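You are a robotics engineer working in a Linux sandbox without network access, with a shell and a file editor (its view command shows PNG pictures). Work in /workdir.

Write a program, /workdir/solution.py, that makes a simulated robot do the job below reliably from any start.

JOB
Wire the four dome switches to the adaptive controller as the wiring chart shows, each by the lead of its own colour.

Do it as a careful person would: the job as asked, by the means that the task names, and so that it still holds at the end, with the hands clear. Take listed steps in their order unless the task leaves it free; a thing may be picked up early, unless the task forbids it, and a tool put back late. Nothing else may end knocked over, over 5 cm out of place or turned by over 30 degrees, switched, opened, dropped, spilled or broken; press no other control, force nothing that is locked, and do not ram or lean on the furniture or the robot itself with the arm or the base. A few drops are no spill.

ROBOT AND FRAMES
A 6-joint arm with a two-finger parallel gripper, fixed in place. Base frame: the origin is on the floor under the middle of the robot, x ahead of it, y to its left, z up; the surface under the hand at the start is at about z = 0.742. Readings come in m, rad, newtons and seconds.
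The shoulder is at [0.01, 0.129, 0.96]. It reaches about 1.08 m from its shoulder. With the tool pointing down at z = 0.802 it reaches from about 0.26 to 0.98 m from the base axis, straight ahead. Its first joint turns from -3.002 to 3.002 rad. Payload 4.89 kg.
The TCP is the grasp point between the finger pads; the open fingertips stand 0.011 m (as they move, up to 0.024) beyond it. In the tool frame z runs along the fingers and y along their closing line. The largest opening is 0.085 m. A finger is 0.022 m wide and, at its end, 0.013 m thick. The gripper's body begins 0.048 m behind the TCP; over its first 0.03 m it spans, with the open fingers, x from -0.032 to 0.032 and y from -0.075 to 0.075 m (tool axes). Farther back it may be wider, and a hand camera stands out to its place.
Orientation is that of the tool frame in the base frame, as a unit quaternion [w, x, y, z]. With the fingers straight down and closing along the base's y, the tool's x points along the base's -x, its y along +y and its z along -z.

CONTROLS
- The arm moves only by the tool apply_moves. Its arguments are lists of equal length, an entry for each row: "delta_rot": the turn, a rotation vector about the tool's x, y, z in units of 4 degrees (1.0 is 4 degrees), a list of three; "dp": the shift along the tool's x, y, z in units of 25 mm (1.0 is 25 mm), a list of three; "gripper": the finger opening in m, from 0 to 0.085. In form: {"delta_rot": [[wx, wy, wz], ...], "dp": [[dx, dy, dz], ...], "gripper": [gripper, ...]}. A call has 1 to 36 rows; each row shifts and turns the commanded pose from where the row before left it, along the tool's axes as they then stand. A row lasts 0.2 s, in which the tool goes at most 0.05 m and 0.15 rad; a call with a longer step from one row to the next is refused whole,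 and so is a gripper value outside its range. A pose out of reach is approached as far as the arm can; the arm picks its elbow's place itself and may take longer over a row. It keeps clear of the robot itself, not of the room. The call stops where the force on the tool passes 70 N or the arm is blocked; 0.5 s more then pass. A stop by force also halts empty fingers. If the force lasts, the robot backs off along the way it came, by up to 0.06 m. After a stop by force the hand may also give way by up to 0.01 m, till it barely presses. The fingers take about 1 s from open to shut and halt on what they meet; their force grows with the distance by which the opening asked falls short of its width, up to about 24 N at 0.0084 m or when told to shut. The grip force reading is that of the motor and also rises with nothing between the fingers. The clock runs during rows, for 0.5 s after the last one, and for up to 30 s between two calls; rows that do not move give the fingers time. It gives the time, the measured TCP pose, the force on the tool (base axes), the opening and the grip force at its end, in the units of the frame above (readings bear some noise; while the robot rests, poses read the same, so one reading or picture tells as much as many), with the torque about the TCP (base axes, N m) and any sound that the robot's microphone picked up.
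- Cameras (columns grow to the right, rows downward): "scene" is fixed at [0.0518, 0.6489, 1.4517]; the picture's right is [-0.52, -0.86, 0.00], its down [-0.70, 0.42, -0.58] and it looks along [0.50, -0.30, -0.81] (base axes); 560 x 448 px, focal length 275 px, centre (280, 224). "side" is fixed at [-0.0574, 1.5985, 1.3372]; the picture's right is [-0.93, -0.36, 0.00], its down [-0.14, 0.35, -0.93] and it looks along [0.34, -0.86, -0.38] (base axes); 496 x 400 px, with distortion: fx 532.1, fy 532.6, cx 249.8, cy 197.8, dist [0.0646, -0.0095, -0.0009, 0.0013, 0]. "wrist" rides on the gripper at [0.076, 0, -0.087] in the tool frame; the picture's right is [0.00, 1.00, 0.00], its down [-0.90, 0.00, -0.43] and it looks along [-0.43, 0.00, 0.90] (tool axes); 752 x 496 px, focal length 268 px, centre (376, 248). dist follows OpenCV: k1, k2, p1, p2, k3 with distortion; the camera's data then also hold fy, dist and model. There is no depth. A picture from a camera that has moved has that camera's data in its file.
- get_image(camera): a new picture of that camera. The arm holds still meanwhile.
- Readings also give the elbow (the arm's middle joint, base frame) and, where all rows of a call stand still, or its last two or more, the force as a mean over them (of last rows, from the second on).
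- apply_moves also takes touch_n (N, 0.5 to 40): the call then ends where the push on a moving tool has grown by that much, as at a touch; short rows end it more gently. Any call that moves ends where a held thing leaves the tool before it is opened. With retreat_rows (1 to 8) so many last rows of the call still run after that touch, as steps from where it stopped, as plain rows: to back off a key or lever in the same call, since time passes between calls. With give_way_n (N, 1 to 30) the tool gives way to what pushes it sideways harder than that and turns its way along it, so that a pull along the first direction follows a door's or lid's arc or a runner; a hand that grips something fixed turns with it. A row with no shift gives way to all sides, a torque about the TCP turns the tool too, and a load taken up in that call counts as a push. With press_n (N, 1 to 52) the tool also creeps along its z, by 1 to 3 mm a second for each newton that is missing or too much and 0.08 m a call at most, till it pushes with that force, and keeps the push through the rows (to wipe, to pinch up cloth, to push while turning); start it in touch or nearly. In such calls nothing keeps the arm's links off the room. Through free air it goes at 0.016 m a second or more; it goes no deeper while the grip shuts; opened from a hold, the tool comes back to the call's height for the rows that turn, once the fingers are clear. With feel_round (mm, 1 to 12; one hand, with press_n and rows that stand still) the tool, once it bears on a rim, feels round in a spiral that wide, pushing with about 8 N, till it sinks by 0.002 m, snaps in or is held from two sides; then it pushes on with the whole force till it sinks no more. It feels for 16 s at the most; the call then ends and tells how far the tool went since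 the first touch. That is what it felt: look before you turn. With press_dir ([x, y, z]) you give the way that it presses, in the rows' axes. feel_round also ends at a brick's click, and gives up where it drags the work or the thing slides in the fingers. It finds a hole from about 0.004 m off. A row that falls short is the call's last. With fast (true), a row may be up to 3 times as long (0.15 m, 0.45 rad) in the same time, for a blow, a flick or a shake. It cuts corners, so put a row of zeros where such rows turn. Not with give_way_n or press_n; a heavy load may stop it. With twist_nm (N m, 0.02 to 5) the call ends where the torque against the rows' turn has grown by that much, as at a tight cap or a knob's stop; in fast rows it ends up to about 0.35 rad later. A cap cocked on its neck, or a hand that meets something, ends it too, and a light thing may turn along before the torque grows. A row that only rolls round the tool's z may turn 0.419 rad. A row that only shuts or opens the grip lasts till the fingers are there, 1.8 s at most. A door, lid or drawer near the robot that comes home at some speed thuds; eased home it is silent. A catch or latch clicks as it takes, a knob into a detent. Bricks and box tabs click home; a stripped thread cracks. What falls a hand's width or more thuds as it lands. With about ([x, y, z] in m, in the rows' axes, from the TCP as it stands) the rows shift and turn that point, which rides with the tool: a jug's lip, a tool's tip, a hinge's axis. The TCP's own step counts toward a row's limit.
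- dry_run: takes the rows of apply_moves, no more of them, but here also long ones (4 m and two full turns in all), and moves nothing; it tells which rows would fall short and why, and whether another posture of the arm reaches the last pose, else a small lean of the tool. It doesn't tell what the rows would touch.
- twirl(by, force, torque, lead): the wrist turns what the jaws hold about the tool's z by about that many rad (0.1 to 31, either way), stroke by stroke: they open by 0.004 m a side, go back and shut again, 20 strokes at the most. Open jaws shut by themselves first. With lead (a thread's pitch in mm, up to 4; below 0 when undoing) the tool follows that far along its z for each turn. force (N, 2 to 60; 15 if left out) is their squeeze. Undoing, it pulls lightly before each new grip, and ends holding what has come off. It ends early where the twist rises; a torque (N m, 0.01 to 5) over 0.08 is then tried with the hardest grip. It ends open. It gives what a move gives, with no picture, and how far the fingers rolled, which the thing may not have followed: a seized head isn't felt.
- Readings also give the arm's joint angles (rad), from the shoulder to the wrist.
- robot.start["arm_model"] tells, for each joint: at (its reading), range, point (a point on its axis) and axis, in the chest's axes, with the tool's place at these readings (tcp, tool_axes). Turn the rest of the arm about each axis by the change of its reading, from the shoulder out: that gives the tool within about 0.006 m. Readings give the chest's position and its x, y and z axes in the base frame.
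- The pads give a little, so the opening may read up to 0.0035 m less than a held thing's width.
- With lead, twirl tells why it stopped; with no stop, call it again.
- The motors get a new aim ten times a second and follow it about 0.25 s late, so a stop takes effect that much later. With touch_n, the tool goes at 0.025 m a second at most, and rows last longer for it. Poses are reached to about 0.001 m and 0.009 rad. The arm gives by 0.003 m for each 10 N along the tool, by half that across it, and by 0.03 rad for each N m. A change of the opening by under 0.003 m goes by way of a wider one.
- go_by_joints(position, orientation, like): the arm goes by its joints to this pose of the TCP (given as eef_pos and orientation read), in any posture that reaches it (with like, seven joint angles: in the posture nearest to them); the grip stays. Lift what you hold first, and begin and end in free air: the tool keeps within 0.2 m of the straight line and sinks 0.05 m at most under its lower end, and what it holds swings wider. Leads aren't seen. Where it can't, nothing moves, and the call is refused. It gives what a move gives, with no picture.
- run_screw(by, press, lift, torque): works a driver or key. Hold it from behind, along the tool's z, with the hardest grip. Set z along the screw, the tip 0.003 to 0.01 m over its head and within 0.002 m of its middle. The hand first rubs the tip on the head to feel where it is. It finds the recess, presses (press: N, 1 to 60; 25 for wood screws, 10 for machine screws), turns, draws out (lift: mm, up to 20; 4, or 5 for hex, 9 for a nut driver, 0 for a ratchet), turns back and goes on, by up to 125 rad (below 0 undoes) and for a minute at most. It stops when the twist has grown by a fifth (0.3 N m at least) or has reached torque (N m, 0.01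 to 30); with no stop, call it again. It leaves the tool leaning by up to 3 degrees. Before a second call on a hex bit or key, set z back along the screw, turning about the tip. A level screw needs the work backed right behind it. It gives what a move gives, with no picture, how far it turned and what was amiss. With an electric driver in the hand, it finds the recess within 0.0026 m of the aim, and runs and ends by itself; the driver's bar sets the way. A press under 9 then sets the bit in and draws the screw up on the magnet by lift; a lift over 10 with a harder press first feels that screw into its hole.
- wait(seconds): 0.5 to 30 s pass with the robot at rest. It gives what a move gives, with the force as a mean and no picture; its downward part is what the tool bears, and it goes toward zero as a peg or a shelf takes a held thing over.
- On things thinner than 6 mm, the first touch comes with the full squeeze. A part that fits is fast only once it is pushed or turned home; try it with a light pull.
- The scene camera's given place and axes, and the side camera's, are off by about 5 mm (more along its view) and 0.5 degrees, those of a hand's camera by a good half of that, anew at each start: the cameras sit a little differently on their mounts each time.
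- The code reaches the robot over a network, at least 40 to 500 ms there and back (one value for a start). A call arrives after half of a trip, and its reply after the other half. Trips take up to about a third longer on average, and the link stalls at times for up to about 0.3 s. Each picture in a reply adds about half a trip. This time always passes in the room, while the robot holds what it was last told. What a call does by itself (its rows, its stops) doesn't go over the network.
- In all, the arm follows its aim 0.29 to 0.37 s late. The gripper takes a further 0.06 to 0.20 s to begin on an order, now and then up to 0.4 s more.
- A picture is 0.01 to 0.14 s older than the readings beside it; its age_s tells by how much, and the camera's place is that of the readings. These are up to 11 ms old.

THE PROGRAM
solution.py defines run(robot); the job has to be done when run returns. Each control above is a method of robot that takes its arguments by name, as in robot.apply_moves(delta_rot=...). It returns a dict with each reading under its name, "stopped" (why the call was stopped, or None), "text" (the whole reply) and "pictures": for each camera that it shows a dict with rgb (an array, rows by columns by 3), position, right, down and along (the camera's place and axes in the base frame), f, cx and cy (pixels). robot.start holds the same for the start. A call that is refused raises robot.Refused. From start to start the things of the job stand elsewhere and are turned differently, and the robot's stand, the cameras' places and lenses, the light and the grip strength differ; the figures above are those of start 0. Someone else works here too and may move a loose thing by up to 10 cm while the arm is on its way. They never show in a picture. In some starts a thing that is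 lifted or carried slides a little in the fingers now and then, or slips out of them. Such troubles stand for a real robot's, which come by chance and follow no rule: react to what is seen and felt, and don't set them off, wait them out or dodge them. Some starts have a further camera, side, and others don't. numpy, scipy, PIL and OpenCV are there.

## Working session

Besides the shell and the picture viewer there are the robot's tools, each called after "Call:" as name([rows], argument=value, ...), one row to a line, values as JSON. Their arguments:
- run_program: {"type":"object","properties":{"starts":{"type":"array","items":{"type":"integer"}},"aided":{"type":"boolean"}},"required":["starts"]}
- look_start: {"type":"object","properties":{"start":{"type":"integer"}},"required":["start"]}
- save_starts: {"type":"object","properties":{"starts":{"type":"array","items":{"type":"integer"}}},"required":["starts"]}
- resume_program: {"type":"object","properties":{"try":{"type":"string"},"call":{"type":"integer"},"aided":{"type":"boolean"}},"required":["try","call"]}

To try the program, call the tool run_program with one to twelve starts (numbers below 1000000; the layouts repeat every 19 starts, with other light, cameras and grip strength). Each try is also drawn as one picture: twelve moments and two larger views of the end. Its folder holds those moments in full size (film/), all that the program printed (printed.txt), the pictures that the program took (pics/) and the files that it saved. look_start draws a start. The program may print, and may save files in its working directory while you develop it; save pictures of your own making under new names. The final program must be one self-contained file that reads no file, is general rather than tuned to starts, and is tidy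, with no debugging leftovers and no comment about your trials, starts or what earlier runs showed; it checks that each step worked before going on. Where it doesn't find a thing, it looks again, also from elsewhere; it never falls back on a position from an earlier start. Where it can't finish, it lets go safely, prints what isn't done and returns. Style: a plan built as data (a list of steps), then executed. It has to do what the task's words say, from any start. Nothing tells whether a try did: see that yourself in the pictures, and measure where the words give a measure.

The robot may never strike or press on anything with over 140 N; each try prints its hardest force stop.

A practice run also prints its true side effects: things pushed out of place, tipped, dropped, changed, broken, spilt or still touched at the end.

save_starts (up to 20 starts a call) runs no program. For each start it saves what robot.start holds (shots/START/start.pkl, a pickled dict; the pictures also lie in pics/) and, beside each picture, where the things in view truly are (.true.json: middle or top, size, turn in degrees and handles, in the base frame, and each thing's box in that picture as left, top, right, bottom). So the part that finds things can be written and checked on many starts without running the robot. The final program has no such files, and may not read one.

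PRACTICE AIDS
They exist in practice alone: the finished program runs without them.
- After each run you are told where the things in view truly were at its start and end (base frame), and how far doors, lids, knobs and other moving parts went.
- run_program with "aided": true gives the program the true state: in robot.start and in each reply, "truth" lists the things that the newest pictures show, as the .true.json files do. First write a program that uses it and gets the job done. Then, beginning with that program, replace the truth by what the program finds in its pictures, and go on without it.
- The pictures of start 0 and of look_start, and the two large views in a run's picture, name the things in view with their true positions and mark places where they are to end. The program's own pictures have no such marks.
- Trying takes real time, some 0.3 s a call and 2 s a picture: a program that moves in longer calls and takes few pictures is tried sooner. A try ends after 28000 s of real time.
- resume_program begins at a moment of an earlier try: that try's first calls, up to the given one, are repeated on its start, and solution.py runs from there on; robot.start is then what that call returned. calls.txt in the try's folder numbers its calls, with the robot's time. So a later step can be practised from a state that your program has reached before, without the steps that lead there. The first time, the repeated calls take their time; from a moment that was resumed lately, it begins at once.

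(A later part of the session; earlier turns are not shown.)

```bash
cd /workdir && cat src/25_chart.py src/30_plugs.py
```

```text
# ---------------------------------------------------------------- the wiring chart

def word_shape(patch):
    """The light lettering on a dark patch, cut out and brought to one size and contrast."""
    dark, light = np.percentile(patch, [15, 97])
    ink = np.clip((patch - dark) / max(light - dark, 1.0), 0, 1).astype(np.float32)
    rows = np.flatnonzero((ink > 0.5).mean(axis=1) > 0.12)
    columns = np.flatnonzero((ink[rows] > 0.45).any(axis=0))
    if len(rows) < 5 or len(columns) < 20:
        return np.zeros(72 * 20)
    word = cv2.resize(ink[rows[0]:rows[-1] + 1, columns[0]:columns[-1] + 1], (72, 20), interpolation=cv2.INTER_AREA)
    word = cv2.GaussianBlur(word, (0, 0), 1.2) - cv2.GaussianBlur(word, (0, 0), 6.0)
    return unit(word.ravel() - word.mean() + 1e-9)


def jack_labels(view, row):
    """The shapes of the words over the controller's jacks."""
    white = view.rgb.min(axis=2)
    corners = [row.at(0.0, place + 0.0146, LABEL_HEIGHT + 0.006) for place in CONTROLLER_PLACES]
    return np.array([word_shape(view.sample(white, lattice(c, -row.left, -UP, 147, 61, 0.0002))) for c in corners])


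def chart_words(view, row):
    """For each colour, the shape of the word on the dark plate that its line on the chart ends at."""
    slope = unit(0.6 * row.inward + 0.8 * UP)
    points = lattice(row.at(-0.15, 0.4, 0.0) + 0.36 * slope, -row.left, -slope, 800, 400, 0.001)
    grey = view.sample(view.grey, points)
    colours = {colour: view.sample(view.colours[colour], points) for colour in COLOURS}
    paper = cv2.morphologyEx(grey, cv2.MORPH_CLOSE, np.ones((61, 61), np.uint8))
    outlines, _ = cv2.findContours((grey < 0.62 * paper).astype(np.uint8), cv2.RETR_LIST, cv2.CHAIN_APPROX_NONE)
    size, words = np.float32([[0, 0], [220, 0], [220, 80], [0, 80]]), {}
    for outline in outlines:
        solid = cv2.drawContours(np.zeros(grey.shape, np.uint8), [outline], 0, 1, cv2.FILLED)
        if not 1500 < cv2.countNonZero(solid) < 9000:
            continue
        solid = cv2.morphologyEx(solid, cv2.MORPH_OPEN, np.ones((21, 5), np.uint8))
        cells = np.argwhere(solid)[:, ::-1]
        if len(cells) < 1500:
            continue
        corners = np.float32([cells[np.argmax(cells @ way)] for way in ((-1, -1), (1, -1), (1, 1), (-1, 1))])
        width, height = np.linalg.norm(corners[[1, 3]] - corners[0], axis=1)
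        if not 1.8 * height < width < 4.2 * height or cv2.contourArea(corners) < 0.85 * len(cells):
            continue
        u, v = np.int32((corners[0] + corners[3]) / 2)
        strength = {colour: image[v - 4:v + 5, max(u - 22, 0):max(u - 5, 1)].mean() for colour, image in colours.items()}
        colour = max(strength, key=strength.get)
        if strength[colour] > 0.25:
            plate = cv2.warpPerspective(grey, cv2.getPerspectiveTransform(corners, size), (220, 80))
            words[colour] = word_shape(plate[8:-8, 6:-6])
    return words


def match_words(words, labels):
    """The controller's jack (counted from the left) for each colour, or None if the match is in doubt."""
    if len(words) < len(COLOURS):
        return None
    likeness = np.array([labels @ words[colour] for colour in COLOURS])
    _, jacks = linear_sum_assignment(likeness, maximize=True)
    ranked = np.sort(likeness, axis=1)
    log("chart", jacks, np.round(ranked[:, -1], 2), np.round(ranked[:, -2], 2))
    if (likeness[range(len(COLOURS)), jacks] < np.maximum(ranked[:, -2] + 0.1, 0.45)).any():
        return None
    return dict(zip(COLOURS, jacks.tolist()))


# ---------------------------------------------------------------- plugs and cables

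@dataclass
class Plug:
    """The middle of a plug's body, the heading of its pin, the angle by which the pin points upward, and its roll."""
    colour: str
    middle: np.ndarray
    yaw: float
    pitch: float = 0.0
    roll: float = 0.0
    score: float = 0.0

    @property
    def axes(self):
        return Rotation.from_euler("ZYX", [self.yaw, -self.pitch, self.roll]).as_matrix()

    @property
    def axis(self):
        return np.cos(self.pitch) * heading(self.yaw) + np.sin(self.pitch) * UP

    @property
    def tip(self):
        return self.middle + PIN_TIP * self.axis

    def place(self, shape):
        return self.middle + shape @ self.axes.T


def cone(*sections):
    """Points on the circles (place along the plug, radius) that bound a round part."""
    angles = np.linspace(0, 2 * np.pi, 16, endpoint=False)
    return np.array([(place, radius * np.cos(a), radius * np.sin(a)) for place, radius in sections for a in angles])


BODY_SHAPE = np.array([signs * ([BODY_HALF, PLUG_HALF, PLUG_HALF] - CHAMFER * (1 - axis))
                       for signs in product((-1, 1), repeat=3) for axis in np.eye(3)])
NECK_SHAPE, CABLE_FAN = cone(*NECK), cone((-0.023, 0.005), (-0.05, 0.01))


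def find_tapes(view, row):
    """The stretches along the row that yellow tape covers; it runs across the whole bench."""
    points = lattice(row.at(0.04, -0.4, 0.0), row.left, -row.inward, 800, 220, 0.001)
    taped = np.percentile(view.sample(view.colours["yellow"], points), 35, axis=0) > 0.3
    return np.flatnonzero(np.diff(taped, prepend=False, append=False)).reshape(-1, 2) * 0.001 - 0.4005


def lead_masks(view, row, tapes):
    """For each colour, where the picture shows it apart from the tape, and where tape or another lead may hide it."""
    taped = np.zeros(view.rgb.shape[:2], np.uint8)
    for first, last in tapes:
        for before in np.arange(-0.1, 0.3, 0.05):
            piece = [row.at(before + b, a, 0.0) for b, a in ((0, first), (0, last), (0.05, last), (0.05, first))]
            if view.depth(piece).min() > 0.03:
                cv2.fillConvexPoly(taped, np.int32(np.round(view.project(piece))), 1)
    taped = cv2.dilate(taped, np.ones((3, 3), np.uint8))
    shown = dict(view.colours, yellow=view.colours["yellow"] * (1 - taped))
    hidden = {}
    for colour in COLOURS:
        others = np.uint8(sum(shown[other] for other in COLOURS if other != colour) > 0.5)
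        others = cv2.dilate(others, np.ones((3, 3), np.uint8)) | taped * (colour == "yellow")
        hidden[colour] = np.float32(others * (shown[colour] < 0.6))
    return shown, hidden


def spots(ahead, aside):
    """Every pairing of the given places ahead and aside."""
    return np.array([(a, b) for a in ahead for b in aside], float)


class BenchMap:
    """A plan, a cell to the millimetre, of what all the views agree on at any of the heights."""

    def __init__(self, views, row, middle, half_sizes, heights):
        self.row = row
        self.corner = row.at(row.before(middle) - half_sizes[0], row.along(middle) - half_sizes[1], 0.0)
        rows, columns = (round(2000 * half) for half in half_sizes)
        layers = [{colour: (view.shown[colour], view.hidden[colour]) for colour in COLOURS} for view in views]
        self.shown, self.hidden = ({colour: np.zeros((rows, columns), np.float32) for colour in COLOURS} for _ in range(2))
        for height in heights:
            points = lattice(self.corner + height * UP, row.left, -row.inward, columns, rows, 0.001)
            pixels = [np.float32(view.project(points)) for view in views]
            for colour, (k, plan) in product(COLOURS, enumerate((self.shown, self.hidden))):
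                seen = [cv2.remap(layer[colour][k], p, None, cv2.INTER_LINEAR) for layer, p in zip(layers, pixels)]
                plan[colour] = np.maximum(plan[colour], np.min(seen, axis=0))

    def cell(self, point):
        return 1000 * np.array([[(point - self.corner) @ self.row.left, (self.corner - point) @ self.row.inward]])

    def others(self, colour):
        return np.max([self.shown[other] for other in COLOURS if other != colour], axis=0)

    def probe(self, image, cells, yaw, offsets):
        """The image's values at the offsets (mm ahead and to the left) from each cell."""
        sin, cos = np.sin(yaw - self.row.yaw), np.cos(yaw - self.row.yaw)
        places = np.float32(cells[:, None] + offsets @ [[sin, -cos], [cos, sin]])
        return cv2.remap(image, places, None, cv2.INTER_LINEAR)

    def cable(self, plug):
        """Places on the cable behind a plug: the point, the heading toward the plug, and the way from its middle."""
        point, yaw, track = plug.middle - 0.023 * heading(plug.yaw), plug.yaw, []
        own = self.shown[plug.colour]
        for way in np.arange(0.029, 0.105, 0.006):
            turns = np.linspace(-0.4, 0.4, 17)
            support = [self.probe(own, self.cell(point), yaw + turn, spots(range(-15, -2), (-1, 0, 1))).mean() for turn in turns]
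            if max(support) < 0.25:
                break
            yaw += turns[np.argmax(support - 0.2 * np.abs(turns))]
            point = point - 0.006 * heading(yaw)
            track.append((point, yaw, way))
        return track

    def plugs(self, colour):
        """The places that look like a plug: a body of this colour, clear at its sides and front, with a cable behind."""
        shown, hidden = self.shown[colour], self.hidden[colour]
        maybe, surely = np.maximum(shown, 0.55 * hidden), np.maximum(shown, 0.1 * hidden)
        thick = (cv2.GaussianBlur(maybe, (0, 0), 3.0) > 0.62) & (cv2.GaussianBlur(shown, (0, 0), 5.0) > 0.2)
        cells = np.argwhere(thick)[:, ::-1]
        cells = cells[cells.sum(axis=1) % 2 == 0][:30000]
        if not len(cells):
            return []
        body, yaws, scores = range(-12, 13, 3), np.linspace(-np.pi, np.pi, 48, endpoint=False), []
        for yaw in yaws:
            left, right = (self.probe(maybe, cells, yaw, spots(body, (3.5 * side, 5 * side))).mean(axis=1) for side in (1, -1))
            sides, front, waist = (self.probe(surely, cells, yaw, spots(*part)).mean(axis=1) for part in (
                (body, (-12, -9, 9, 12)), ((14.5, 16, 19), (-5, -2, 2, 5)), ((-15, -18, -21), (-6, 6))))
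            neck = self.probe(maybe, cells, yaw, spots((-15, -18, -21), (-1, 1))).mean(axis=1)
            tail = self.probe(shown, cells, yaw, spots((-44, -52, -60), range(-24, 25, 2))).max(axis=1)
            scores.append((np.minimum(left, right) - 0.8 * sides - 0.6 * front - 0.3 * (waist + 1 - neck)) * (tail > 0.5))
        best, found = np.max(scores, axis=0), []
        while best.max() > 0.4:
            k = best.argmax()
            middle = self.corner + 0.001 * (cells[k, 0] * self.row.left - cells[k, 1] * self.row.inward) + PLUG_HALF * UP
            found.append(Plug(colour, middle, yaws[np.argmax(scores, axis=0)[k]], score=float(best[k])))
            best[np.linalg.norm(cells - cells[k], axis=1) < 16] = 0
        return found


def outside(view, pixels, points):
    """How far each pixel lies outside the outline of a convex body with these corner points."""
    corners = view.project(points)
    corners = corners[cv2.convexHull(np.float32(corners), returnPoints=False)[:, 0]]
    normals = (np.roll(corners, -1, axis=0) - corners) @ [[0, -1], [1, 0]]
    normals /= np.linalg.norm(normals, axis=1, keepdims=True) + 1e-12
    return (pixels @ normals.T - (corners * normals).sum(axis=1)).max(axis=1)


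def outside_plug(view, pixels, plug):
    return np.minimum(*(outside(view, pixels, plug.place(shape)) for shape in (BODY_SHAPE, NECK_SHAPE)))


def plug_window(view, plug):
    """The pixels on and around a plug that nothing hides, and how far each shows its colour."""
    scale = view.f / max(view.depth(plug.middle), 0.05)
    cells = np.int32(view.project(plug.middle)) + np.argwhere(np.ones((round(0.06 * scale),) * 2)) - round(0.03 * scale)
    cells = cells[((cells >= 0) & (cells < view.rgb.shape[1::-1])).all(axis=1)]
    cells = cells[(outside_plug(view, cells, plug) < 0.004 * scale) & (outside(view, cells, plug.place(CABLE_FAN)) > 0)]
    cells = cells[view.hidden[plug.colour][cells[:, 1], cells[:, 0]] == 0]
    return cells, view.shown[plug.colour][cells[:, 1], cells[:, 0]]


def fit_plug(views, guess, doubts):
    """The plug whose outline best matches the views. Doubts gives a plug's departures from what else is known of it."""
    def unpack(x):
        return Plug(guess.colour, guess.middle + 0.001 * x[:3], *([guess.yaw, guess.pitch, guess.roll] + x[3:6] * [0.05, 0.05, 0.2]))

    def misfit(x, windows):
        plug = unpack(x)
        parts = [(0.5 - 0.5 * np.tanh(outside_plug(view, cells, plug) - x[6]) - seen) / 0.4
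                 for view, (cells, seen) in zip(views, windows)]
        return np.concatenate(parts + [[x[6] / 0.4], doubts(plug)])

    x = np.zeros(7)
    for _ in range(3):
        windows = [plug_window(view, unpack(x)) for view in views]
        if min(len(cells) for cells, _ in windows) < 150:
            return replace(guess, score=0.0)
        result = least_squares(misfit, x, args=(windows,), loss="soft_l1", max_nfev=12, xtol=1e-3)
        x = result.x
    wrong = np.abs(result.fun[:sum(len(cells) for cells, _ in windows)]) > 1.25
    plug = replace(unpack(x), score=1.0 - 2.5 * wrong.mean())
    plug.extra = (x[6], result.cost)
    return plug


def fit_loose(views, guess):
    """A plug seen from two sides. One that is nearly flat on the bench is taken to lie flat on it."""
    level = guess.middle[2]
    plug = fit_plug(views, guess, lambda plug: [(plug.middle[2] - level) / 0.01, plug.pitch / 0.3, plug.roll])
    if plug.middle[2] < BENCH_Z + PLUG_HALF + 0.0008 and abs(plug.pitch) < 0.045:
        plug.middle[2], plug.pitch = BENCH_Z + PLUG_HALF, 0.0
    return plug


def fit_sliding(views, guess, aside):
    """A plug that can only have moved along its own axis, and by about the given distance to the side."""
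    def doubts(plug):
        turns = np.array([plug.yaw - guess.yaw, plug.pitch - guess.pitch]) / 0.002
        return np.r_[(plug.middle - guess.middle) @ guess.axes / [0.01, aside, 0.00005], turns, (plug.roll - guess.roll) / 0.2]
    return fit_plug(views, guess, doubts)
```

```bash
cd /workdir && cat src/50_arm.py src/55_grasp.py
```

```text
# ---------------------------------------------------------------- the arm

class Trouble(Exception):
    """A step did not work; the text says what was seen or felt."""


@dataclass
class Pose:
    """A place of the TCP. Yaw heads the side facing away from the camera; pitch and roll swing the fingers ahead and left."""
    place: np.ndarray
    yaw: float
    pitch: float = 0.0
    roll: float = 0.0

    @property
    def axes(self):
        return Rotation.from_euler("ZXY", [self.yaw, self.roll, -self.pitch]).as_matrix() @ TOOL_DOWN

    @property
    def angles(self):
        return np.array([self.yaw, self.pitch, self.roll])

    def shifted(self, by):
        return Pose(self.place + by, self.yaw, self.pitch, self.roll)

    def at_height(self, z):
        return self.shifted((z - self.place[2]) * UP)


def pose_from(place, axes, near_yaw):
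    yaw, roll, pitch = Rotation.from_matrix(axes @ TOOL_DOWN).as_euler("ZXY")
    return Pose(np.array(place, float), near_yaw + wrap(yaw - near_yaw), -pitch, roll)


def arm_bearing(point):
    """The first joint's angle with the wrist at this point, and how far out the wrist then is."""
    offset = (point - SHOULDER)[:2]
    out = np.sqrt(max(offset @ offset - WRIST_SIDE ** 2, 1e-6))
    return np.arctan2(offset[1], offset[0]) - np.arctan2(WRIST_SIDE, out), out


def in_reach(pose):
    along = pose.axes[:, 2]
    wrist = pose.place - TOOL_LENGTH * along
    bearing, out = arm_bearing(wrist)
    link = unit([-along[2], along @ heading(bearing)])
    return np.linalg.norm([out, wrist[2] - SHOULDER[2]] - WRIST_LINK * link) < ARM_REACH


def leaned(pose):
    """The pose with the fingers swung away from the robot, and if need be drawn nearer, until the arm reaches it."""
    bearing, lean, result = arm_bearing(pose.place)[0], 0.0, pose
    while not in_reach(result):
        lean, place = (lean + 0.05, result.place) if lean < 0.5 else (lean, result.place - 0.01 * heading(bearing))
        result = Pose(place, pose.yaw, pose.pitch + lean * np.cos(bearing - pose.yaw), pose.roll + lean * np.sin(bearing - pose.yaw))
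    return result


def usable_yaw(yaw, point):
    """The same heading, counted so that the last joint stays within its range."""
    bearing = arm_bearing(point)[0]
    return bearing + np.clip(wrap(yaw - bearing), -2.98, 2.98)


class Arm:
    """Moves by absolute poses. The robot takes steps from its own aim, so that aim is tracked here."""

    def __init__(self, robot):
        self.robot, self.opening, self.heard = robot, 0.085, []
        self.aim = Pose(np.zeros(3), 0.0)
        self.note(robot.start)
        self.aim = self.pose

    def note(self, reply):
        w, x, y, z = reply["orientation"]
        self.pose = pose_from(reply["eef_pos"], Rotation.from_quat([x, y, z, w]).as_matrix(), self.aim.yaw)
        self.force = np.array(reply.get("mean force") or reply["wrist_force"], float)
        self.width = reply["gripper_width"]
        self.heard += [line for line in reply["text"].splitlines() if line.startswith("heard")]

    def move(self, *poses, step=0.04, turn=0.14, opening=None, rest=1, **guards):
        """Goes through the poses on straight lines. Returns why it stopped early, or None."""
        self.opening = self.opening if opening is None else opening
        path = [self.aim]
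        for goal in poses:
            last = path[-1]
            shift, swing = goal.place - last.place, goal.angles - last.angles
            count = int(max(np.linalg.norm(shift) / step, np.abs(swing).sum() / turn)) + 1
            path += [Pose(last.place + shift * k / count, *(last.angles + swing * k / count)) for k in range(1, count + 1)]
        path += [path[-1]] * rest
        for first in range(0, len(path) - 1, 36):
            part = path[first:first + 37]
            pairs = [(a.axes, b.axes, b.place - a.place) for a, b in zip(part, part[1:])]
            reply = self.robot.apply_moves(
                delta_rot=[(Rotation.from_matrix(a.T @ b).as_rotvec() / np.radians(4)).tolist() for a, b, _ in pairs],
                dp=[(a.T @ shift / 0.025).tolist() for a, _, shift in pairs],
                gripper=[float(self.opening)] * len(pairs), **guards)
            self.note(reply)
            if reply["stopped"] or "press_n" in guards:
                self.aim = self.pose
                return reply["stopped"]
            self.aim = part[-1]
        return None

    def settle(self, goal, within=0.0005, tries=3, step=0.02):
        """Goes to a pose in free air and takes out what error the readings then show."""
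        self.move(goal, step=step)
        for _ in range(tries):
            if np.linalg.norm(self.pose.place - goal.place) < within and np.abs(self.pose.angles - goal.angles).max() < 0.012:
                return
            self.aim = self.pose
            self.move(goal, step=step)

    def travel(self, goal, opening=None, step=0.04):
        """Goes to a pose by way of the height at which the hand clears everything on the bench."""
        way = [pose.at_height(TRAVEL_Z) for pose in (self.aim, goal) if pose.place[2] < TRAVEL_Z - 0.001]
        if opening is not None and self.aim.place[2] < TRAVEL_Z - 0.001:
            self.move(way.pop(0), step=step, rest=0)
        stopped = self.move(*way, goal, step=step, opening=opening, rest=2)
        if stopped or np.linalg.norm(self.pose.place - goal.place) > 0.01:
            self.aim = self.pose
            raise Trouble(f"the hand did not get to {np.round(goal.place, 3)}")

    def grip(self, opening):
        self.move(opening=opening, rest=3)


# ---------------------------------------------------------------- taking hold

@dataclass
class Sight:
    """A close look at a plug: its fit, and plans of the leads around it on the bench and above it."""
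    plug: Plug
    low: BenchMap
    high: BenchMap

    def clutter(self, plan, point, yaw, opening, ahead=(-12, 12)):
        """The area (mm²) of other leads under and between the fingers, and of the plug's own lead under them."""
        reach, colour = round(1000 * (opening / 2 + FINGER_THICKNESS)) + 1, self.plug.colour
        offsets = spots(range(ahead[0], ahead[1] + 1), range(-reach, reach + 1))
        own, others = (plan.probe(image, plan.cell(point), yaw, offsets)[0] > 0.5 for image in (plan.shown[colour], plan.others(colour)))
        return np.count_nonzero(others | own & (np.abs(offsets[:, 1]) > 10))


@dataclass
class Grasp:
    """The hand comes down at the entry, slides to the pose and shuts there. Way is the length of lead up to the plug."""
    pose: Pose
    entry: Pose
    opening: float
    way: float
    cost: float


@dataclass
class Hold:
    """Where a plug sits in the hand: its middle in the tool's axes, and its pitch against the tool's."""
    colour: str
    offset: np.ndarray
    tilt: float

    def plug(self, pose):
        return Plug(self.colour, pose.place + pose.axes @ self.offset, pose.yaw, pose.pitch + self.tilt, pose.roll)

    def pose(self, tip, yaw, roll=0.0):
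        """The hand's pose that holds the plug level with its tip here."""
        hand = Pose(np.zeros(3), yaw, -self.tilt, roll)
        return hand.shifted(tip - self.plug(hand).tip)


def hand_points(opening):
    """Points on the undersides of the fingertips, the fingers' links and the gripper's body, in the tool's axes."""
    half = opening / 2
    levels = ((PAD_HALF, half + FINGER_THICKNESS, FINGER_TIP), (PAD_HALF, half + 0.038, -0.008),
              (0.0195, half + 0.038, -0.014), (0.0195, 0.075, -0.033), (0.032, 0.075, -0.048))
    return np.array([(a, b, z) for x, y, z in levels for a in np.linspace(-x, x, 5) for b in np.linspace(-y, y, 17)])


def hand_fits(pose, opening, row, taken):
    """Whether the hand is in reach and clear of the boxes, the plugs in the taken jacks and the things beside the work."""
    points = pose.place + hand_points(opening) @ pose.axes.T
    before, along, height = row.before(points), row.along(points), points[:, 2] - BENCH_Z
    blocks = KEEP_OUT + tuple((0.045, JACK_PLACES[jack] - 0.01, JACK_PLACES[jack] + 0.01, 0.042) for jack in taken)
    return in_reach(pose) and not any(((before < front) & (along > first) & (along < last) & (height < top)).any()
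                                      for front, first, last, top in blocks)


def pinch_pose(point, yaw, pitch, gap):
    """The pose with the pads on both sides of a point and their lowest corners this far above the bench."""
    hand = Pose(np.zeros(3), usable_yaw(yaw, point), pitch)
    tips = np.append(point[:2], BENCH_Z + gap + PAD_HALF * abs(np.sin(pitch)))
    return hand.shifted(tips - FINGER_TIP * hand.axes[:, 2])


def grasps_at(sight, point, yaw, way, fits, entries=(0,)):
    """The grasps at a point of a lead for which the hand has room."""
    plug, on_body = sight.plug, abs(way) < BODY_HALF
    outward = np.sign(np.cos(yaw - arm_bearing(point)[0]))
    for opening, entry in product((0.024, 0.019) if on_body else (0.018,), entries):
        start = point + 0.001 * entry * heading(yaw)
        lying = sight.clutter(sight.low, point, yaw, opening, (min(entry, 0) - 12, max(entry, 0) + 12))
        gap = max(0.0048 if lying > 8 else 0.001, plug.middle[2] - BENCH_Z - 0.005) if on_body else 0.0005
        for pitch in outward * np.array([0.0, 0.1, 0.2, 0.3]):
            poses = [pinch_pose(p, yaw, pitch, gap) for p in (point, start)]
            if all(fits(pose, opening) for pose in poses):
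                standing = sight.clutter(sight.high, start, yaw, opening)
                cost = standing + (min(lying, 20) * 0.2 if on_body else lying) + 0.1 * abs(entry) + 200 * (abs(way) + 0.024 - opening)
                yield Grasp(*poses, opening, way, cost + 5 * abs(pitch))
                break


def body_grasps(sight, fits):
    """Grasps from which the plug can be pushed into a jack. An entry off the body pushes a crossing cable aside."""
    plug = sight.plug
    return [grasp for way in (0.0, 0.004, 0.008)
            for grasp in grasps_at(sight, plug.middle - way * heading(plug.yaw), plug.yaw, way, fits, range(-36, 37, 12))]


def handle_grasps(sight, fits):
    """Grasps on the pin, the neck or the cable, which serve to carry the plug to a free place."""
    plug = sight.plug
    handles = [(plug.middle - way * heading(plug.yaw), plug.yaw, way) for way in (-0.026, 0.026)] + sight.low.cable(plug)
    return [grasp for handle in handles for grasp in grasps_at(sight, *handle, fits)]


def hook_pose(sight, row, fits):
    """Where the shut fingers, leaning back, can come down between the boxes and a plug or its cable; or None."""
    plug = sight.plug
    spine = [(plug.middle - way * heading(plug.yaw), PLUG_HALF + 0.001 if abs(way) <= BODY_HALF else 0.003, way)
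             for way in (-0.026, -0.02, -0.013, -0.006, 0.0, 0.006, 0.013, 0.02)]
    spine += [(point, 0.002, way) for point, _, way in sight.low.cable(plug)]
    hand = Pose(np.zeros(3), usable_yaw(row.yaw + np.pi, plug.middle), -HOOK_PITCH)
    corner = hand.axes @ [-PAD_HALF, 0.0, FINGER_TIP]
    for spare in (0.007, 0.003, 0.0):
        for point, _, _ in sorted(spine, key=lambda part: abs(part[2] - 0.007))[:9 if spare else None]:
            along = row.along(point)
            gap = min(row.before(p) - radius for p, radius, _ in spine if abs(row.along(p) - along) < FINGER_THICKNESS + 0.002)
            pose = hand.shifted(row.at(gap - spare, along, 0.0015) - corner)
            if fits(pose, 0.0):
                return pose
    return None
```

```bash
cd /workdir && cat src/60_job.py; cat dev.py try1.py
```

```text
# ---------------------------------------------------------------- the job

# Hand poses before the row: (before, along, height, yaw, pitch).
JACK_VIEWS = ((0.055, 0.0, 0.12, 0.0, 0.3), (0.03, 0.0, 0.085, 0.0, 0.85), (0.06, -0.11, 0.08, 0.7, 0.4),
              (0.07, -0.11, 0.06, -0.5, 0.6), (0.03, -0.155, 0.085, 0.0, 0.0), (0.06, 0.10, 0.08, -0.7, 0.4),
              (0.07, 0.11, 0.06, 0.5, 0.6), (0.03, 0.155, 0.085, 0.0, 0.25))
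CHART_VIEWS = ((0.02, 0.0, 0.26, 0.0, 1.0), (0.02, -0.08, 0.30, 0.0, 0.9), (0.02, 0.08, 0.22, 0.0, 1.1))
LEAD_VIEWS = ((0.058, 0.02, 0.257, 0.0, -0.25), (0.06, -0.13, 0.23, 0.0, -0.2), (0.06, 0.15, 0.23, 0.0, -0.1))
PUSH_OFFSETS = ((0.0, 0.0), (0.0022, 0.0), (-0.0022, 0.0), (0.0, 0.002), (0.0, -0.002), (0.0044, 0.0), (-0.0044, 0.0))


class Job:
    """What is known of the bench, and the steps of the plan."""

    def __init__(self, robot):
        self.robot, self.arm = robot, Arm(robot)
        self.mount, self.gain = np.zeros(6), 1.0
        self.row = self.jacks = self.tapes = self.face_view = self.wiring = self.overview = None
        self.seated, self.mistaken = {}, []

    def look(self, camera="wrist"):
        picture = self.robot.get_image(camera=camera)["pictures"][camera]
        view = View(picture, self.mount, self.gain) if camera == "wrist" else View(picture)
        if self.tapes is not None:
            view.shown, view.hidden = lead_masks(view, self.row, self.tapes)
        return view

    def look_from(self, before, along, height, yaw, pitch):
        pose = Pose(self.row.at(before, along, height), self.row.yaw + yaw, pitch)
        while not in_reach(pose):
            pose = pose.shifted(-0.01 * heading(arm_bearing(pose.place)[0]))
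        self.arm.travel(pose, opening=0.085)
        return self.look()

    def locate_row(self):
        pictures = self.robot.start["pictures"]
        self.row = find_row(View(pictures["wrist"])) or find_row(View(pictures["scene"]))
        for bearing in (0.9, 0.5, 0.0, -0.6):
            if self.row is None:
                self.arm.travel(Pose(0.6 * heading(bearing) + (BENCH_Z + 0.36) * UP, 0.0, 0.2))
                self.row = find_row(self.look()) or find_row(self.look("scene"))
        if self.row is None:
            raise Trouble("the row of switches is not in view")
        for before, height, pitch in ((0.03, 0.26, 0.1), (0.06, 0.32, 0.3), (0.02, 0.20, 0.3)):
            view = self.look_from(before, 0.0, height, 0.0, pitch)
            bench = lattice(self.row.at(0.01, 0.2, 0.0), -self.row.left, -self.row.inward, 80, 25, 0.005)
            seen = np.median(view.sample(np.float32(view.picture["rgb"]), bench), axis=(0, 1))
            self.gain = BENCH_TINT * seen.max() / np.maximum(seen, 1.0)
            row = find_row(View(view.picture, gain=self.gain))
            if row is not None:
                self.row = row
                return
        raise Trouble("the hand camera does not show the four domes")

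    def measure_jacks(self):
        views, sightings, radius = [], [], 0.012
        self.jacks = np.array([self.row.jack(place) for place in JACK_PLACES])
        for stand in JACK_VIEWS:
            views.append(self.look_from(*stand))
            for jack, place in enumerate(JACK_PLACES):
                pixel = spot_jack(views[-1], self.row, self.jacks[jack], place in CONTROLLER_PLACES, radius)
                if pixel is not None:
                    sightings.append((views[-1], jack, pixel))
            if len(sightings) >= 5:
                self.mount, self.row, self.jacks, error = fit_jacks(views, sightings, self.row)
                radius = 0.006
        self.face_view = views[1]
        counts = np.bincount([jack for _, jack, _ in sightings], minlength=len(JACK_PLACES))
        log("jacks", counts, round(error, 2), np.round(self.mount, 4), np.round(self.row.foot, 4), round(self.row.yaw, 4))
        if counts.min() < 2 or error > 0.6:
            raise Trouble("the jacks could not be measured")

    def read_chart(self):
        for stand in CHART_VIEWS:
            match = match_words(chart_words(self.look_from(*stand), self.row), jack_labels(self.face_view, self.row))
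            if match is not None:
                self.wiring = {colour: (self.row.order.index(colour), len(SWITCH_PLACES) + match[colour]) for colour in COLOURS}
                return
        raise Trouble("the wiring chart could not be read")

    def locate_tapes(self):
        self.tapes = find_tapes(self.look_from(*LEAD_VIEWS[0]), self.row)

    def fits(self, pose, opening):
        return hand_fits(pose, opening, self.row, self.seated)

    def seated_plug(self, colour, jack):
        return Plug(colour, self.jacks[jack] - BODY_HALF * self.row.inward, self.row.yaw)

    def loose_plugs(self, view, colour):
        """The plugs of a colour that the overview shows, without those in their jacks."""
        fast = [view.project(self.seated_plug(colour, jack).middle) for jack in self.seated if self.seated[jack] == colour]
        found = [plug for plug in self.overview.plugs(colour)
                 if all(np.linalg.norm(view.project(plug.middle) - pixel) > 16 for pixel in fast)
                 and all(np.linalg.norm(plug.middle - place) > 0.012 for place in self.mistaken)]
        return found[:2 - len(fast)]

    def survey(self, colours):
        """The loose plugs of these colours; where one is missing, from further viewpoints."""
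        best = {colour: [] for colour in colours}
        for stand in LEAD_VIEWS:
            view = self.look_from(*stand)
            self.overview = BenchMap([view], self.row, self.row.at(0.15, 0.0, 0.0), (0.18, 0.40), [PLUG_HALF])
            for colour in colours:
                best[colour] = max(best[colour], self.loose_plugs(view, colour), key=lambda plugs: sum(p.score for p in plugs))
            if all(sum(p.score > 0.55 for p in best[c]) + list(self.seated.values()).count(c) == 2 for c in colours):
                break
        log("survey", {c: [(round(self.row.before(p.middle) * 1e3), round(self.row.along(p.middle) * 1e3), round(p.yaw, 1), round(p.score, 2)) for p in best[c]] for c in best})
        return best

    def examine(self, plug):
        """Looks at a plug from beside and from behind, and follows it if it has been moved."""
        for _ in range(3):
            yaw = usable_yaw(plug.yaw, plug.middle)
            across = yaw - np.pi / 2 * (1 if yaw > self.row.yaw else -1)
            views = []
            for turn in (across, yaw):
                self.arm.travel(leaned(Pose(plug.middle, turn).at_height(TRAVEL_Z + 0.005)), opening=0.085)
                views.append(self.look())
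            found = BenchMap(views[1:], self.row, plug.middle, (0.16, 0.16), [plug.middle[2] - BENCH_Z]).plugs(plug.colour)
            if not found:
                break
            near = min(found, key=lambda other: np.linalg.norm(other.middle - plug.middle) + 0.05 * (1 - other.score))
            moved = np.linalg.norm(near.middle - plug.middle) > 0.02 or abs(wrap(near.yaw - plug.yaw)) > 0.6
            plug = near if moved else fit_loose(views, near)
            log("examine", self.robot.n, plug.colour, moved, plug.middle.round(4), np.round([plug.yaw, plug.pitch, plug.roll, plug.score], 2))
            if not moved and plug.score > 0.7:
                low, high = (BenchMap(views, self.row, plug.middle, (0.12, 0.12), heights)
                             for heights in ((0.002, 0.005), np.arange(0.012, 0.06, 0.004)))
                return Sight(plug, low, high)
        raise Trouble(f"no {plug.colour} plug shows clearly where one was seen")

    def take(self, grasp):
        """Comes down over a plug or cable and shuts the fingers on it."""
        arm, on_body = self.arm, abs(grasp.way) < BODY_HALF
        arm.move(grasp.entry.at_height(max(arm.aim.place[2], TRAVEL_Z)), opening=grasp.opening, rest=3)
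        arm.settle(grasp.entry.shifted(0.025 * UP), within=0.0008, tries=1)
        pose = grasp.pose
        if arm.move(grasp.entry, step=0.004, touch_n=3):
            short = arm.pose.place[2] - pose.place[2]
            if arm.pose.place[2] - FINGER_TIP - BENCH_Z > (0.007 if on_body else 0.002):
                raise Trouble("the fingers came down on something")
            pose = pose.shifted(max(short + 0.001, 0.0) * UP)
        if arm.move(pose, step=0.004, touch_n=4):
            raise Trouble("the fingers were held up beside the plug")
        arm.grip(0.0)
        if on_body and arm.width > 0.0135:
            arm.grip(grasp.opening)
            arm.move(pose.at_height(max(pose.place[2], BENCH_Z + FINGER_TIP + 0.005)))
            arm.grip(0.0)
        if not (0.0095 < arm.width < 0.0135 if on_body else 0.0005 < arm.width < 0.0135):
            raise Trouble(f"the fingers shut to {1000 * arm.width:.1f} mm, which is not the lead")

    def let_go(self):
        """Opens the fingers a little and draws them up."""
        arm = self.arm
        if arm.aim.place[2] < TRAVEL_Z - 0.001:
            if arm.opening < 0.018:
                arm.grip(0.018)
            arm.move(arm.aim.at_height(TRAVEL_Z), step=0.012, rest=0)

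    def free_place(self, plug):
        """A place near a plug, clear of other leads and of the boxes, that its cable reaches."""
        def cost(point):
            clutter = self.overview.probe(others, self.overview.cell(point), 0.0, around).mean()
            taut = max([np.linalg.norm(point - self.jacks[jack]) - 0.26 for jack in ends] + [0.0])
            return 4 * clutter + 10 * taut + abs(np.linalg.norm(point - plug.middle) - 0.08) + (not in_reach(Pose(1.04 * point, 0.0)))
        others, around = self.overview.others(plug.colour), spots(range(-44, 45, 2), range(-44, 45, 2))
        ends = [jack for jack in self.seated if self.seated[jack] == plug.colour]
        places = [self.row.at(before, along, PLUG_HALF) for before in np.arange(0.11, 0.23, 0.02) for along in np.arange(-0.24, 0.25, 0.02)]
        return min((point for point in places if np.linalg.norm(point - plug.middle) > 0.05), key=cost)

    def lay_down(self, pose):
        """Sets what the fingers hold on the bench at this pose and leaves it."""
        self.arm.travel(pose.shifted(0.025 * UP), step=0.025)
        self.arm.move(pose.shifted(0.001 * UP), step=0.004, touch_n=3)
        self.let_go()

    def move_aside(self, plug, grasp):
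        self.take(grasp)
        goal = leaned(grasp.pose.shifted((self.free_place(plug) - plug.middle) * [1, 1, 0]))
        height = max(TRAVEL_Z, BENCH_Z + 0.05 + grasp.way)
        self.arm.move(self.arm.aim.at_height(height), goal.shifted(0.6 * max(grasp.way - 0.03, 0.0) * heading(goal.yaw)).at_height(height), step=0.02)
        self.lay_down(goal)

    def sweep_out(self, hook):
        """Pushes a plug away from the boxes with the shut fingers."""
        arm = self.arm
        arm.travel(hook.at_height(TRAVEL_Z), opening=0.0)
        arm.settle(hook.shifted(0.02 * UP))
        if arm.move(hook, step=0.003, touch_n=3):
            arm.move(arm.aim.shifted(0.0007 * UP))
        way = max(0.105 - self.row.before(hook.place), 0.04)
        arm.move(arm.aim.shifted(-way * self.row.inward), step=0.005, touch_n=6)
        arm.move(arm.aim.shifted(0.008 * self.row.inward + 0.008 * UP), arm.aim.at_height(TRAVEL_Z), step=0.02, rest=0)

    def make_room(self, sight, tried):
        """Brings a plug that cannot be taken as it lies to where it can. Tried counts the earlier goes."""
        plug, handles = sight.plug, handle_grasps(sight, self.fits)
        boxed_in = not body_grasps(sight, self.fits) and self.row.before(plug.middle) < 0.08
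        hook = hook_pose(sight, self.row, self.fits) if boxed_in else None
        handles = sorted(handles + body_grasps(sight, self.fits), key=lambda grasp: grasp.cost)
        log("room", tried, boxed_in, hook is not None and (round(self.row.before(hook.place), 4), round(self.row.along(hook.place), 3)), [(round(g.way, 3), round(g.cost)) for g in handles[:4]])
        if hook is not None and (tried % 3 < 2 or not handles):
            self.sweep_out(hook)
        elif handles:
            self.move_aside(plug, handles[min(2 * (tried // 2), len(handles) - 1)])
        else:
            raise Trouble(f"the hand has no room at the {plug.colour} plug")

    def clear_boxes(self):
        """Moves all plugs that lie too near the boxes for the fingers, while no lead hangs over them yet."""
        for tried in range(3):
            plugs = [plug for found in self.survey(COLOURS).values() for plug in found if self.row.before(plug.middle) < 0.08]
            plugs = [plug for plug in plugs if not any(self.fits(pinch_pose(plug.middle, plug.yaw, pitch, 0.001), 0.024) for pitch in (0.0, 0.3))]
            for plug in plugs:
                try:
                    sight = self.examine(plug)
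                    if not body_grasps(sight, self.fits):
                        self.make_room(sight, tried)
                except Trouble as trouble:
                    log("TROUBLE", trouble)
                    self.let_go()
            if not plugs:
                return

    def in_hand(self, hold):
        """How far ahead and to the left of its known place the picture shows the held plug."""
        view, pose = self.look(), self.arm.pose
        for side in (1, -1):
            pad = np.array(list(product((-0.03, PAD_HALF), (side * 0.0035, side * 0.02), (0.012, FINGER_TIP))))
            outline = cv2.convexHull(np.int32(np.round(view.project(pose.place + pad @ pose.axes.T))))
            cv2.fillConvexPoly(view.hidden[hold.colour], outline, 1)
        guess = hold.plug(pose)
        plug = fit_sliding([view], guess, 0.001)
        shift = (plug.middle - guess.middle) @ guess.axes
        log("in hand", self.robot.n, (shift * 1e3).round(1), round(plug.score, 2), self.arm.width, (hold.offset * 1e3).round(1), round(hold.tilt, 2))
        if self.arm.width < 0.008:
            raise Trouble(f"the {hold.colour} plug is no longer in the fingers")
        return shift[:2]

    def push_in(self, hold, jack):
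        """Carries the held plug before its jack and pushes it home; where the pin meets the face, tries higher and lower."""
        arm, row = self.arm, self.row
        aim = self.jacks[jack] - 0.0004 * UP
        outward = np.sign(np.sin(arm_bearing(aim)[0] - row.yaw))
        roll = next((r for r in outward * np.arange(0.0, 0.5, 0.05) if in_reach(hold.pose(aim + 0.02 * row.inward, row.yaw, r).at_height(TRAVEL_Z))), 0.45)
        arm.move(arm.aim.shifted(0.012 * UP), step=0.006)
        first = self.in_hand(hold)
        arm.travel(hold.pose(aim - 0.012 * row.inward, row.yaw, roll), step=0.02)
        ahead, left = self.in_hand(hold)
        hold = replace(hold, offset=hold.offset + [-ahead, left, 0.0])
        for up, aside in PUSH_OFFSETS:
            front = hold.pose(aim + up * UP + aside * row.left, row.yaw, roll)
            arm.settle(front.shifted(-0.004 * row.inward))
            arm.heard.clear()
            for force in (14, 22):
                arm.move(front.shifted(0.022 * row.inward), step=0.002, touch_n=force)
                depth = (arm.pose.place - front.place) @ row.inward
                log("push", up, aside, force, round(depth * 1e3, 1), arm.heard)
                if arm.heard or depth < 0.004:
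                    break
                front = arm.pose.shifted(-depth * row.inward)
            if arm.heard or depth > 0.011:
                arm.move(arm.aim.shifted(-0.0005 * row.inward))
                return
            arm.move(arm.aim.shifted(-(depth + 0.004) * row.inward), step=0.004)
        raise Trouble(f"the {hold.colour} plug did not go into its jack")

    def gap_at(self, colour, jack, views):
        """How far a plug stands out of a jack, or None if the views show none there."""
        home = self.seated_plug(colour, jack)
        plug = fit_sliding(views, home, 0.0003)
        gap = (home.middle - plug.middle) @ self.row.inward
        log("gap", self.robot.n, colour, jack, round(gap * 1e3, 1), round(plug.score, 2))
        return gap if plug.score > 0.5 else None

    def recover(self, plug):
        """Leaves the hand empty and above the bench."""
        if self.arm.opening == 0.0 and self.arm.width > 0.008 and self.arm.pose.place[2] > BENCH_Z + 0.036:
            self.arm.move(self.arm.aim.shifted(-0.01 * self.row.inward))
            self.lay_down(pinch_pose(self.free_place(plug), self.row.yaw, 0.0, 0.002))
        self.let_go()

    def plug_in(self, colour, jack):
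        """Puts one end of a lead into a jack."""
        side = np.sign(2 * JACK_PLACES[jack] - sum(JACK_PLACES[end] for end in self.wiring[colour]))
        failed = moves = 0
        for _ in range(10):
            plugs = self.survey([colour])[colour]
            if not plugs:
                raise Trouble(f"no loose {colour} plug is in view")
            plug = max(plugs, key=lambda plug: side * self.row.along(plug.middle))
            try:
                sight = self.examine(plug)
                plug, grasp = sight.plug, min(body_grasps(sight, self.fits), key=lambda grasp: grasp.cost, default=None)
                log("grasp", grasp and (grasp.way, grasp.opening, round(grasp.cost, 1), round(grasp.pose.pitch, 2), round(grasp.pose.place[2], 4), round(np.linalg.norm(grasp.entry.place - grasp.pose.place), 3)))
                if grasp is None or grasp.cost > 20 or failed >= 2:
                    failed, moves = 0, moves + 1
                    self.make_room(sight, moves - 1)
                    continue
                self.take(grasp)
                pose = self.arm.pose
                hold = Hold(colour, pose.axes.T @ (plug.middle - pose.place) * [1, 0, 1], plug.pitch - pose.pitch)
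                self.arm.move(self.arm.aim.shifted(grasp.entry.place - grasp.pose.place + 0.002 * UP), step=0.006, rest=0)
                self.push_in(hold, jack)
                self.let_go()
                self.arm.move(opening=0.085, rest=4)
                if self.gap_at(colour, jack, [self.look()]) is not None:
                    self.seated[jack] = colour
                    return
            except Trouble as trouble:
                log("TROUBLE", trouble)
                failed += 1
                self.recover(plug)
        raise Trouble(f"the {colour} plug could not be put in")

    def wiring_steps(self):
        """The leads nearest the boxes come first, so that the hanging loops cover few plugs."""
        plugs, steps = self.survey(COLOURS), []
        for colour in sorted(COLOURS, key=lambda c: min([self.row.before(p.middle) for p in plugs[c]] + [1.0])):
            middle = np.mean([self.row.along(p.middle) for p in plugs[colour]] or [0.0])
            jacks = sorted(self.wiring[colour], key=lambda jack: JACK_PLACES[jack], reverse=middle > np.mean([JACK_PLACES[j] for j in self.wiring[colour]]))
            steps += [(colour, jack) for jack in jacks if jack not in self.seated]
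        return steps


import pickle as _pk, time as _tm
_LOG = open("log.txt", "w")
def log(*a):
    print(*a, file=_LOG, flush=True)
class _Spy:
    def __init__(s, robot):
        s.r, s.start, s.Refused, s.n, s.job, s.truth = robot, robot.start, robot.Refused, 0, None, None
    def __getattr__(s, k):
        return getattr(s.r, k)
    def apply_moves(s, **kw):
        r = s.r.apply_moves(**kw); s.n += 1
        g = {k: v for k, v in kw.items() if k not in ("dp", "delta_rot", "gripper")}
        log(f"  #{s.n} t={r['clock']} rows={len(kw['dp'])} {g or ''} p={r['eef_pos']} F={r.get('mean force') or r['wrist_force']} w={r['gripper_width']}",
            (r["stopped"] or "")[:90], [l for l in r["text"].splitlines() if l.startswith("heard")] or "")
        return r
    def get_image(s, **kw):
        r = s.r.get_image(**kw); s.n += 1; s.truth = r.get("truth")
        P = dict(r["pictures"][kw["camera"]]); j = s.job
        P.update(truth=s.truth, mount=j.mount, gain=j.gain, pose=(j.arm.pose.place, j.arm.pose.angles), width=j.arm.width,
                 row=None if j.row is None else (j.row.foot, j.row.yaw, j.row.order), tapes=getattr(j, "tapes", None))
        _pk.dump(P, open(f"p{s.n:03d}.pkl", "wb"))
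        log(f"  #{s.n} picture")
        return r
_init = Job.__init__
def _spy_init(self, robot):
    spy = _Spy(robot); spy.job = self; _init(self, spy)
Job.__init__ = _spy_init
def run(robot):
    j=Job(robot); j.locate_row(); j.measure_jacks(); j.read_chart(); j.locate_tapes(); j.clear_boxes()
    for c,k in j.wiring_steps():
        log("STEP",c,k)
        try: j.plug_in(c,k)
        except Trouble as t: log("FAILED",t); print("not done:",t)
    j.look_from(*LEAD_VIEWS[0]); j.look_from(*JACK_VIEWS[0]); log("END", j.seated)
```

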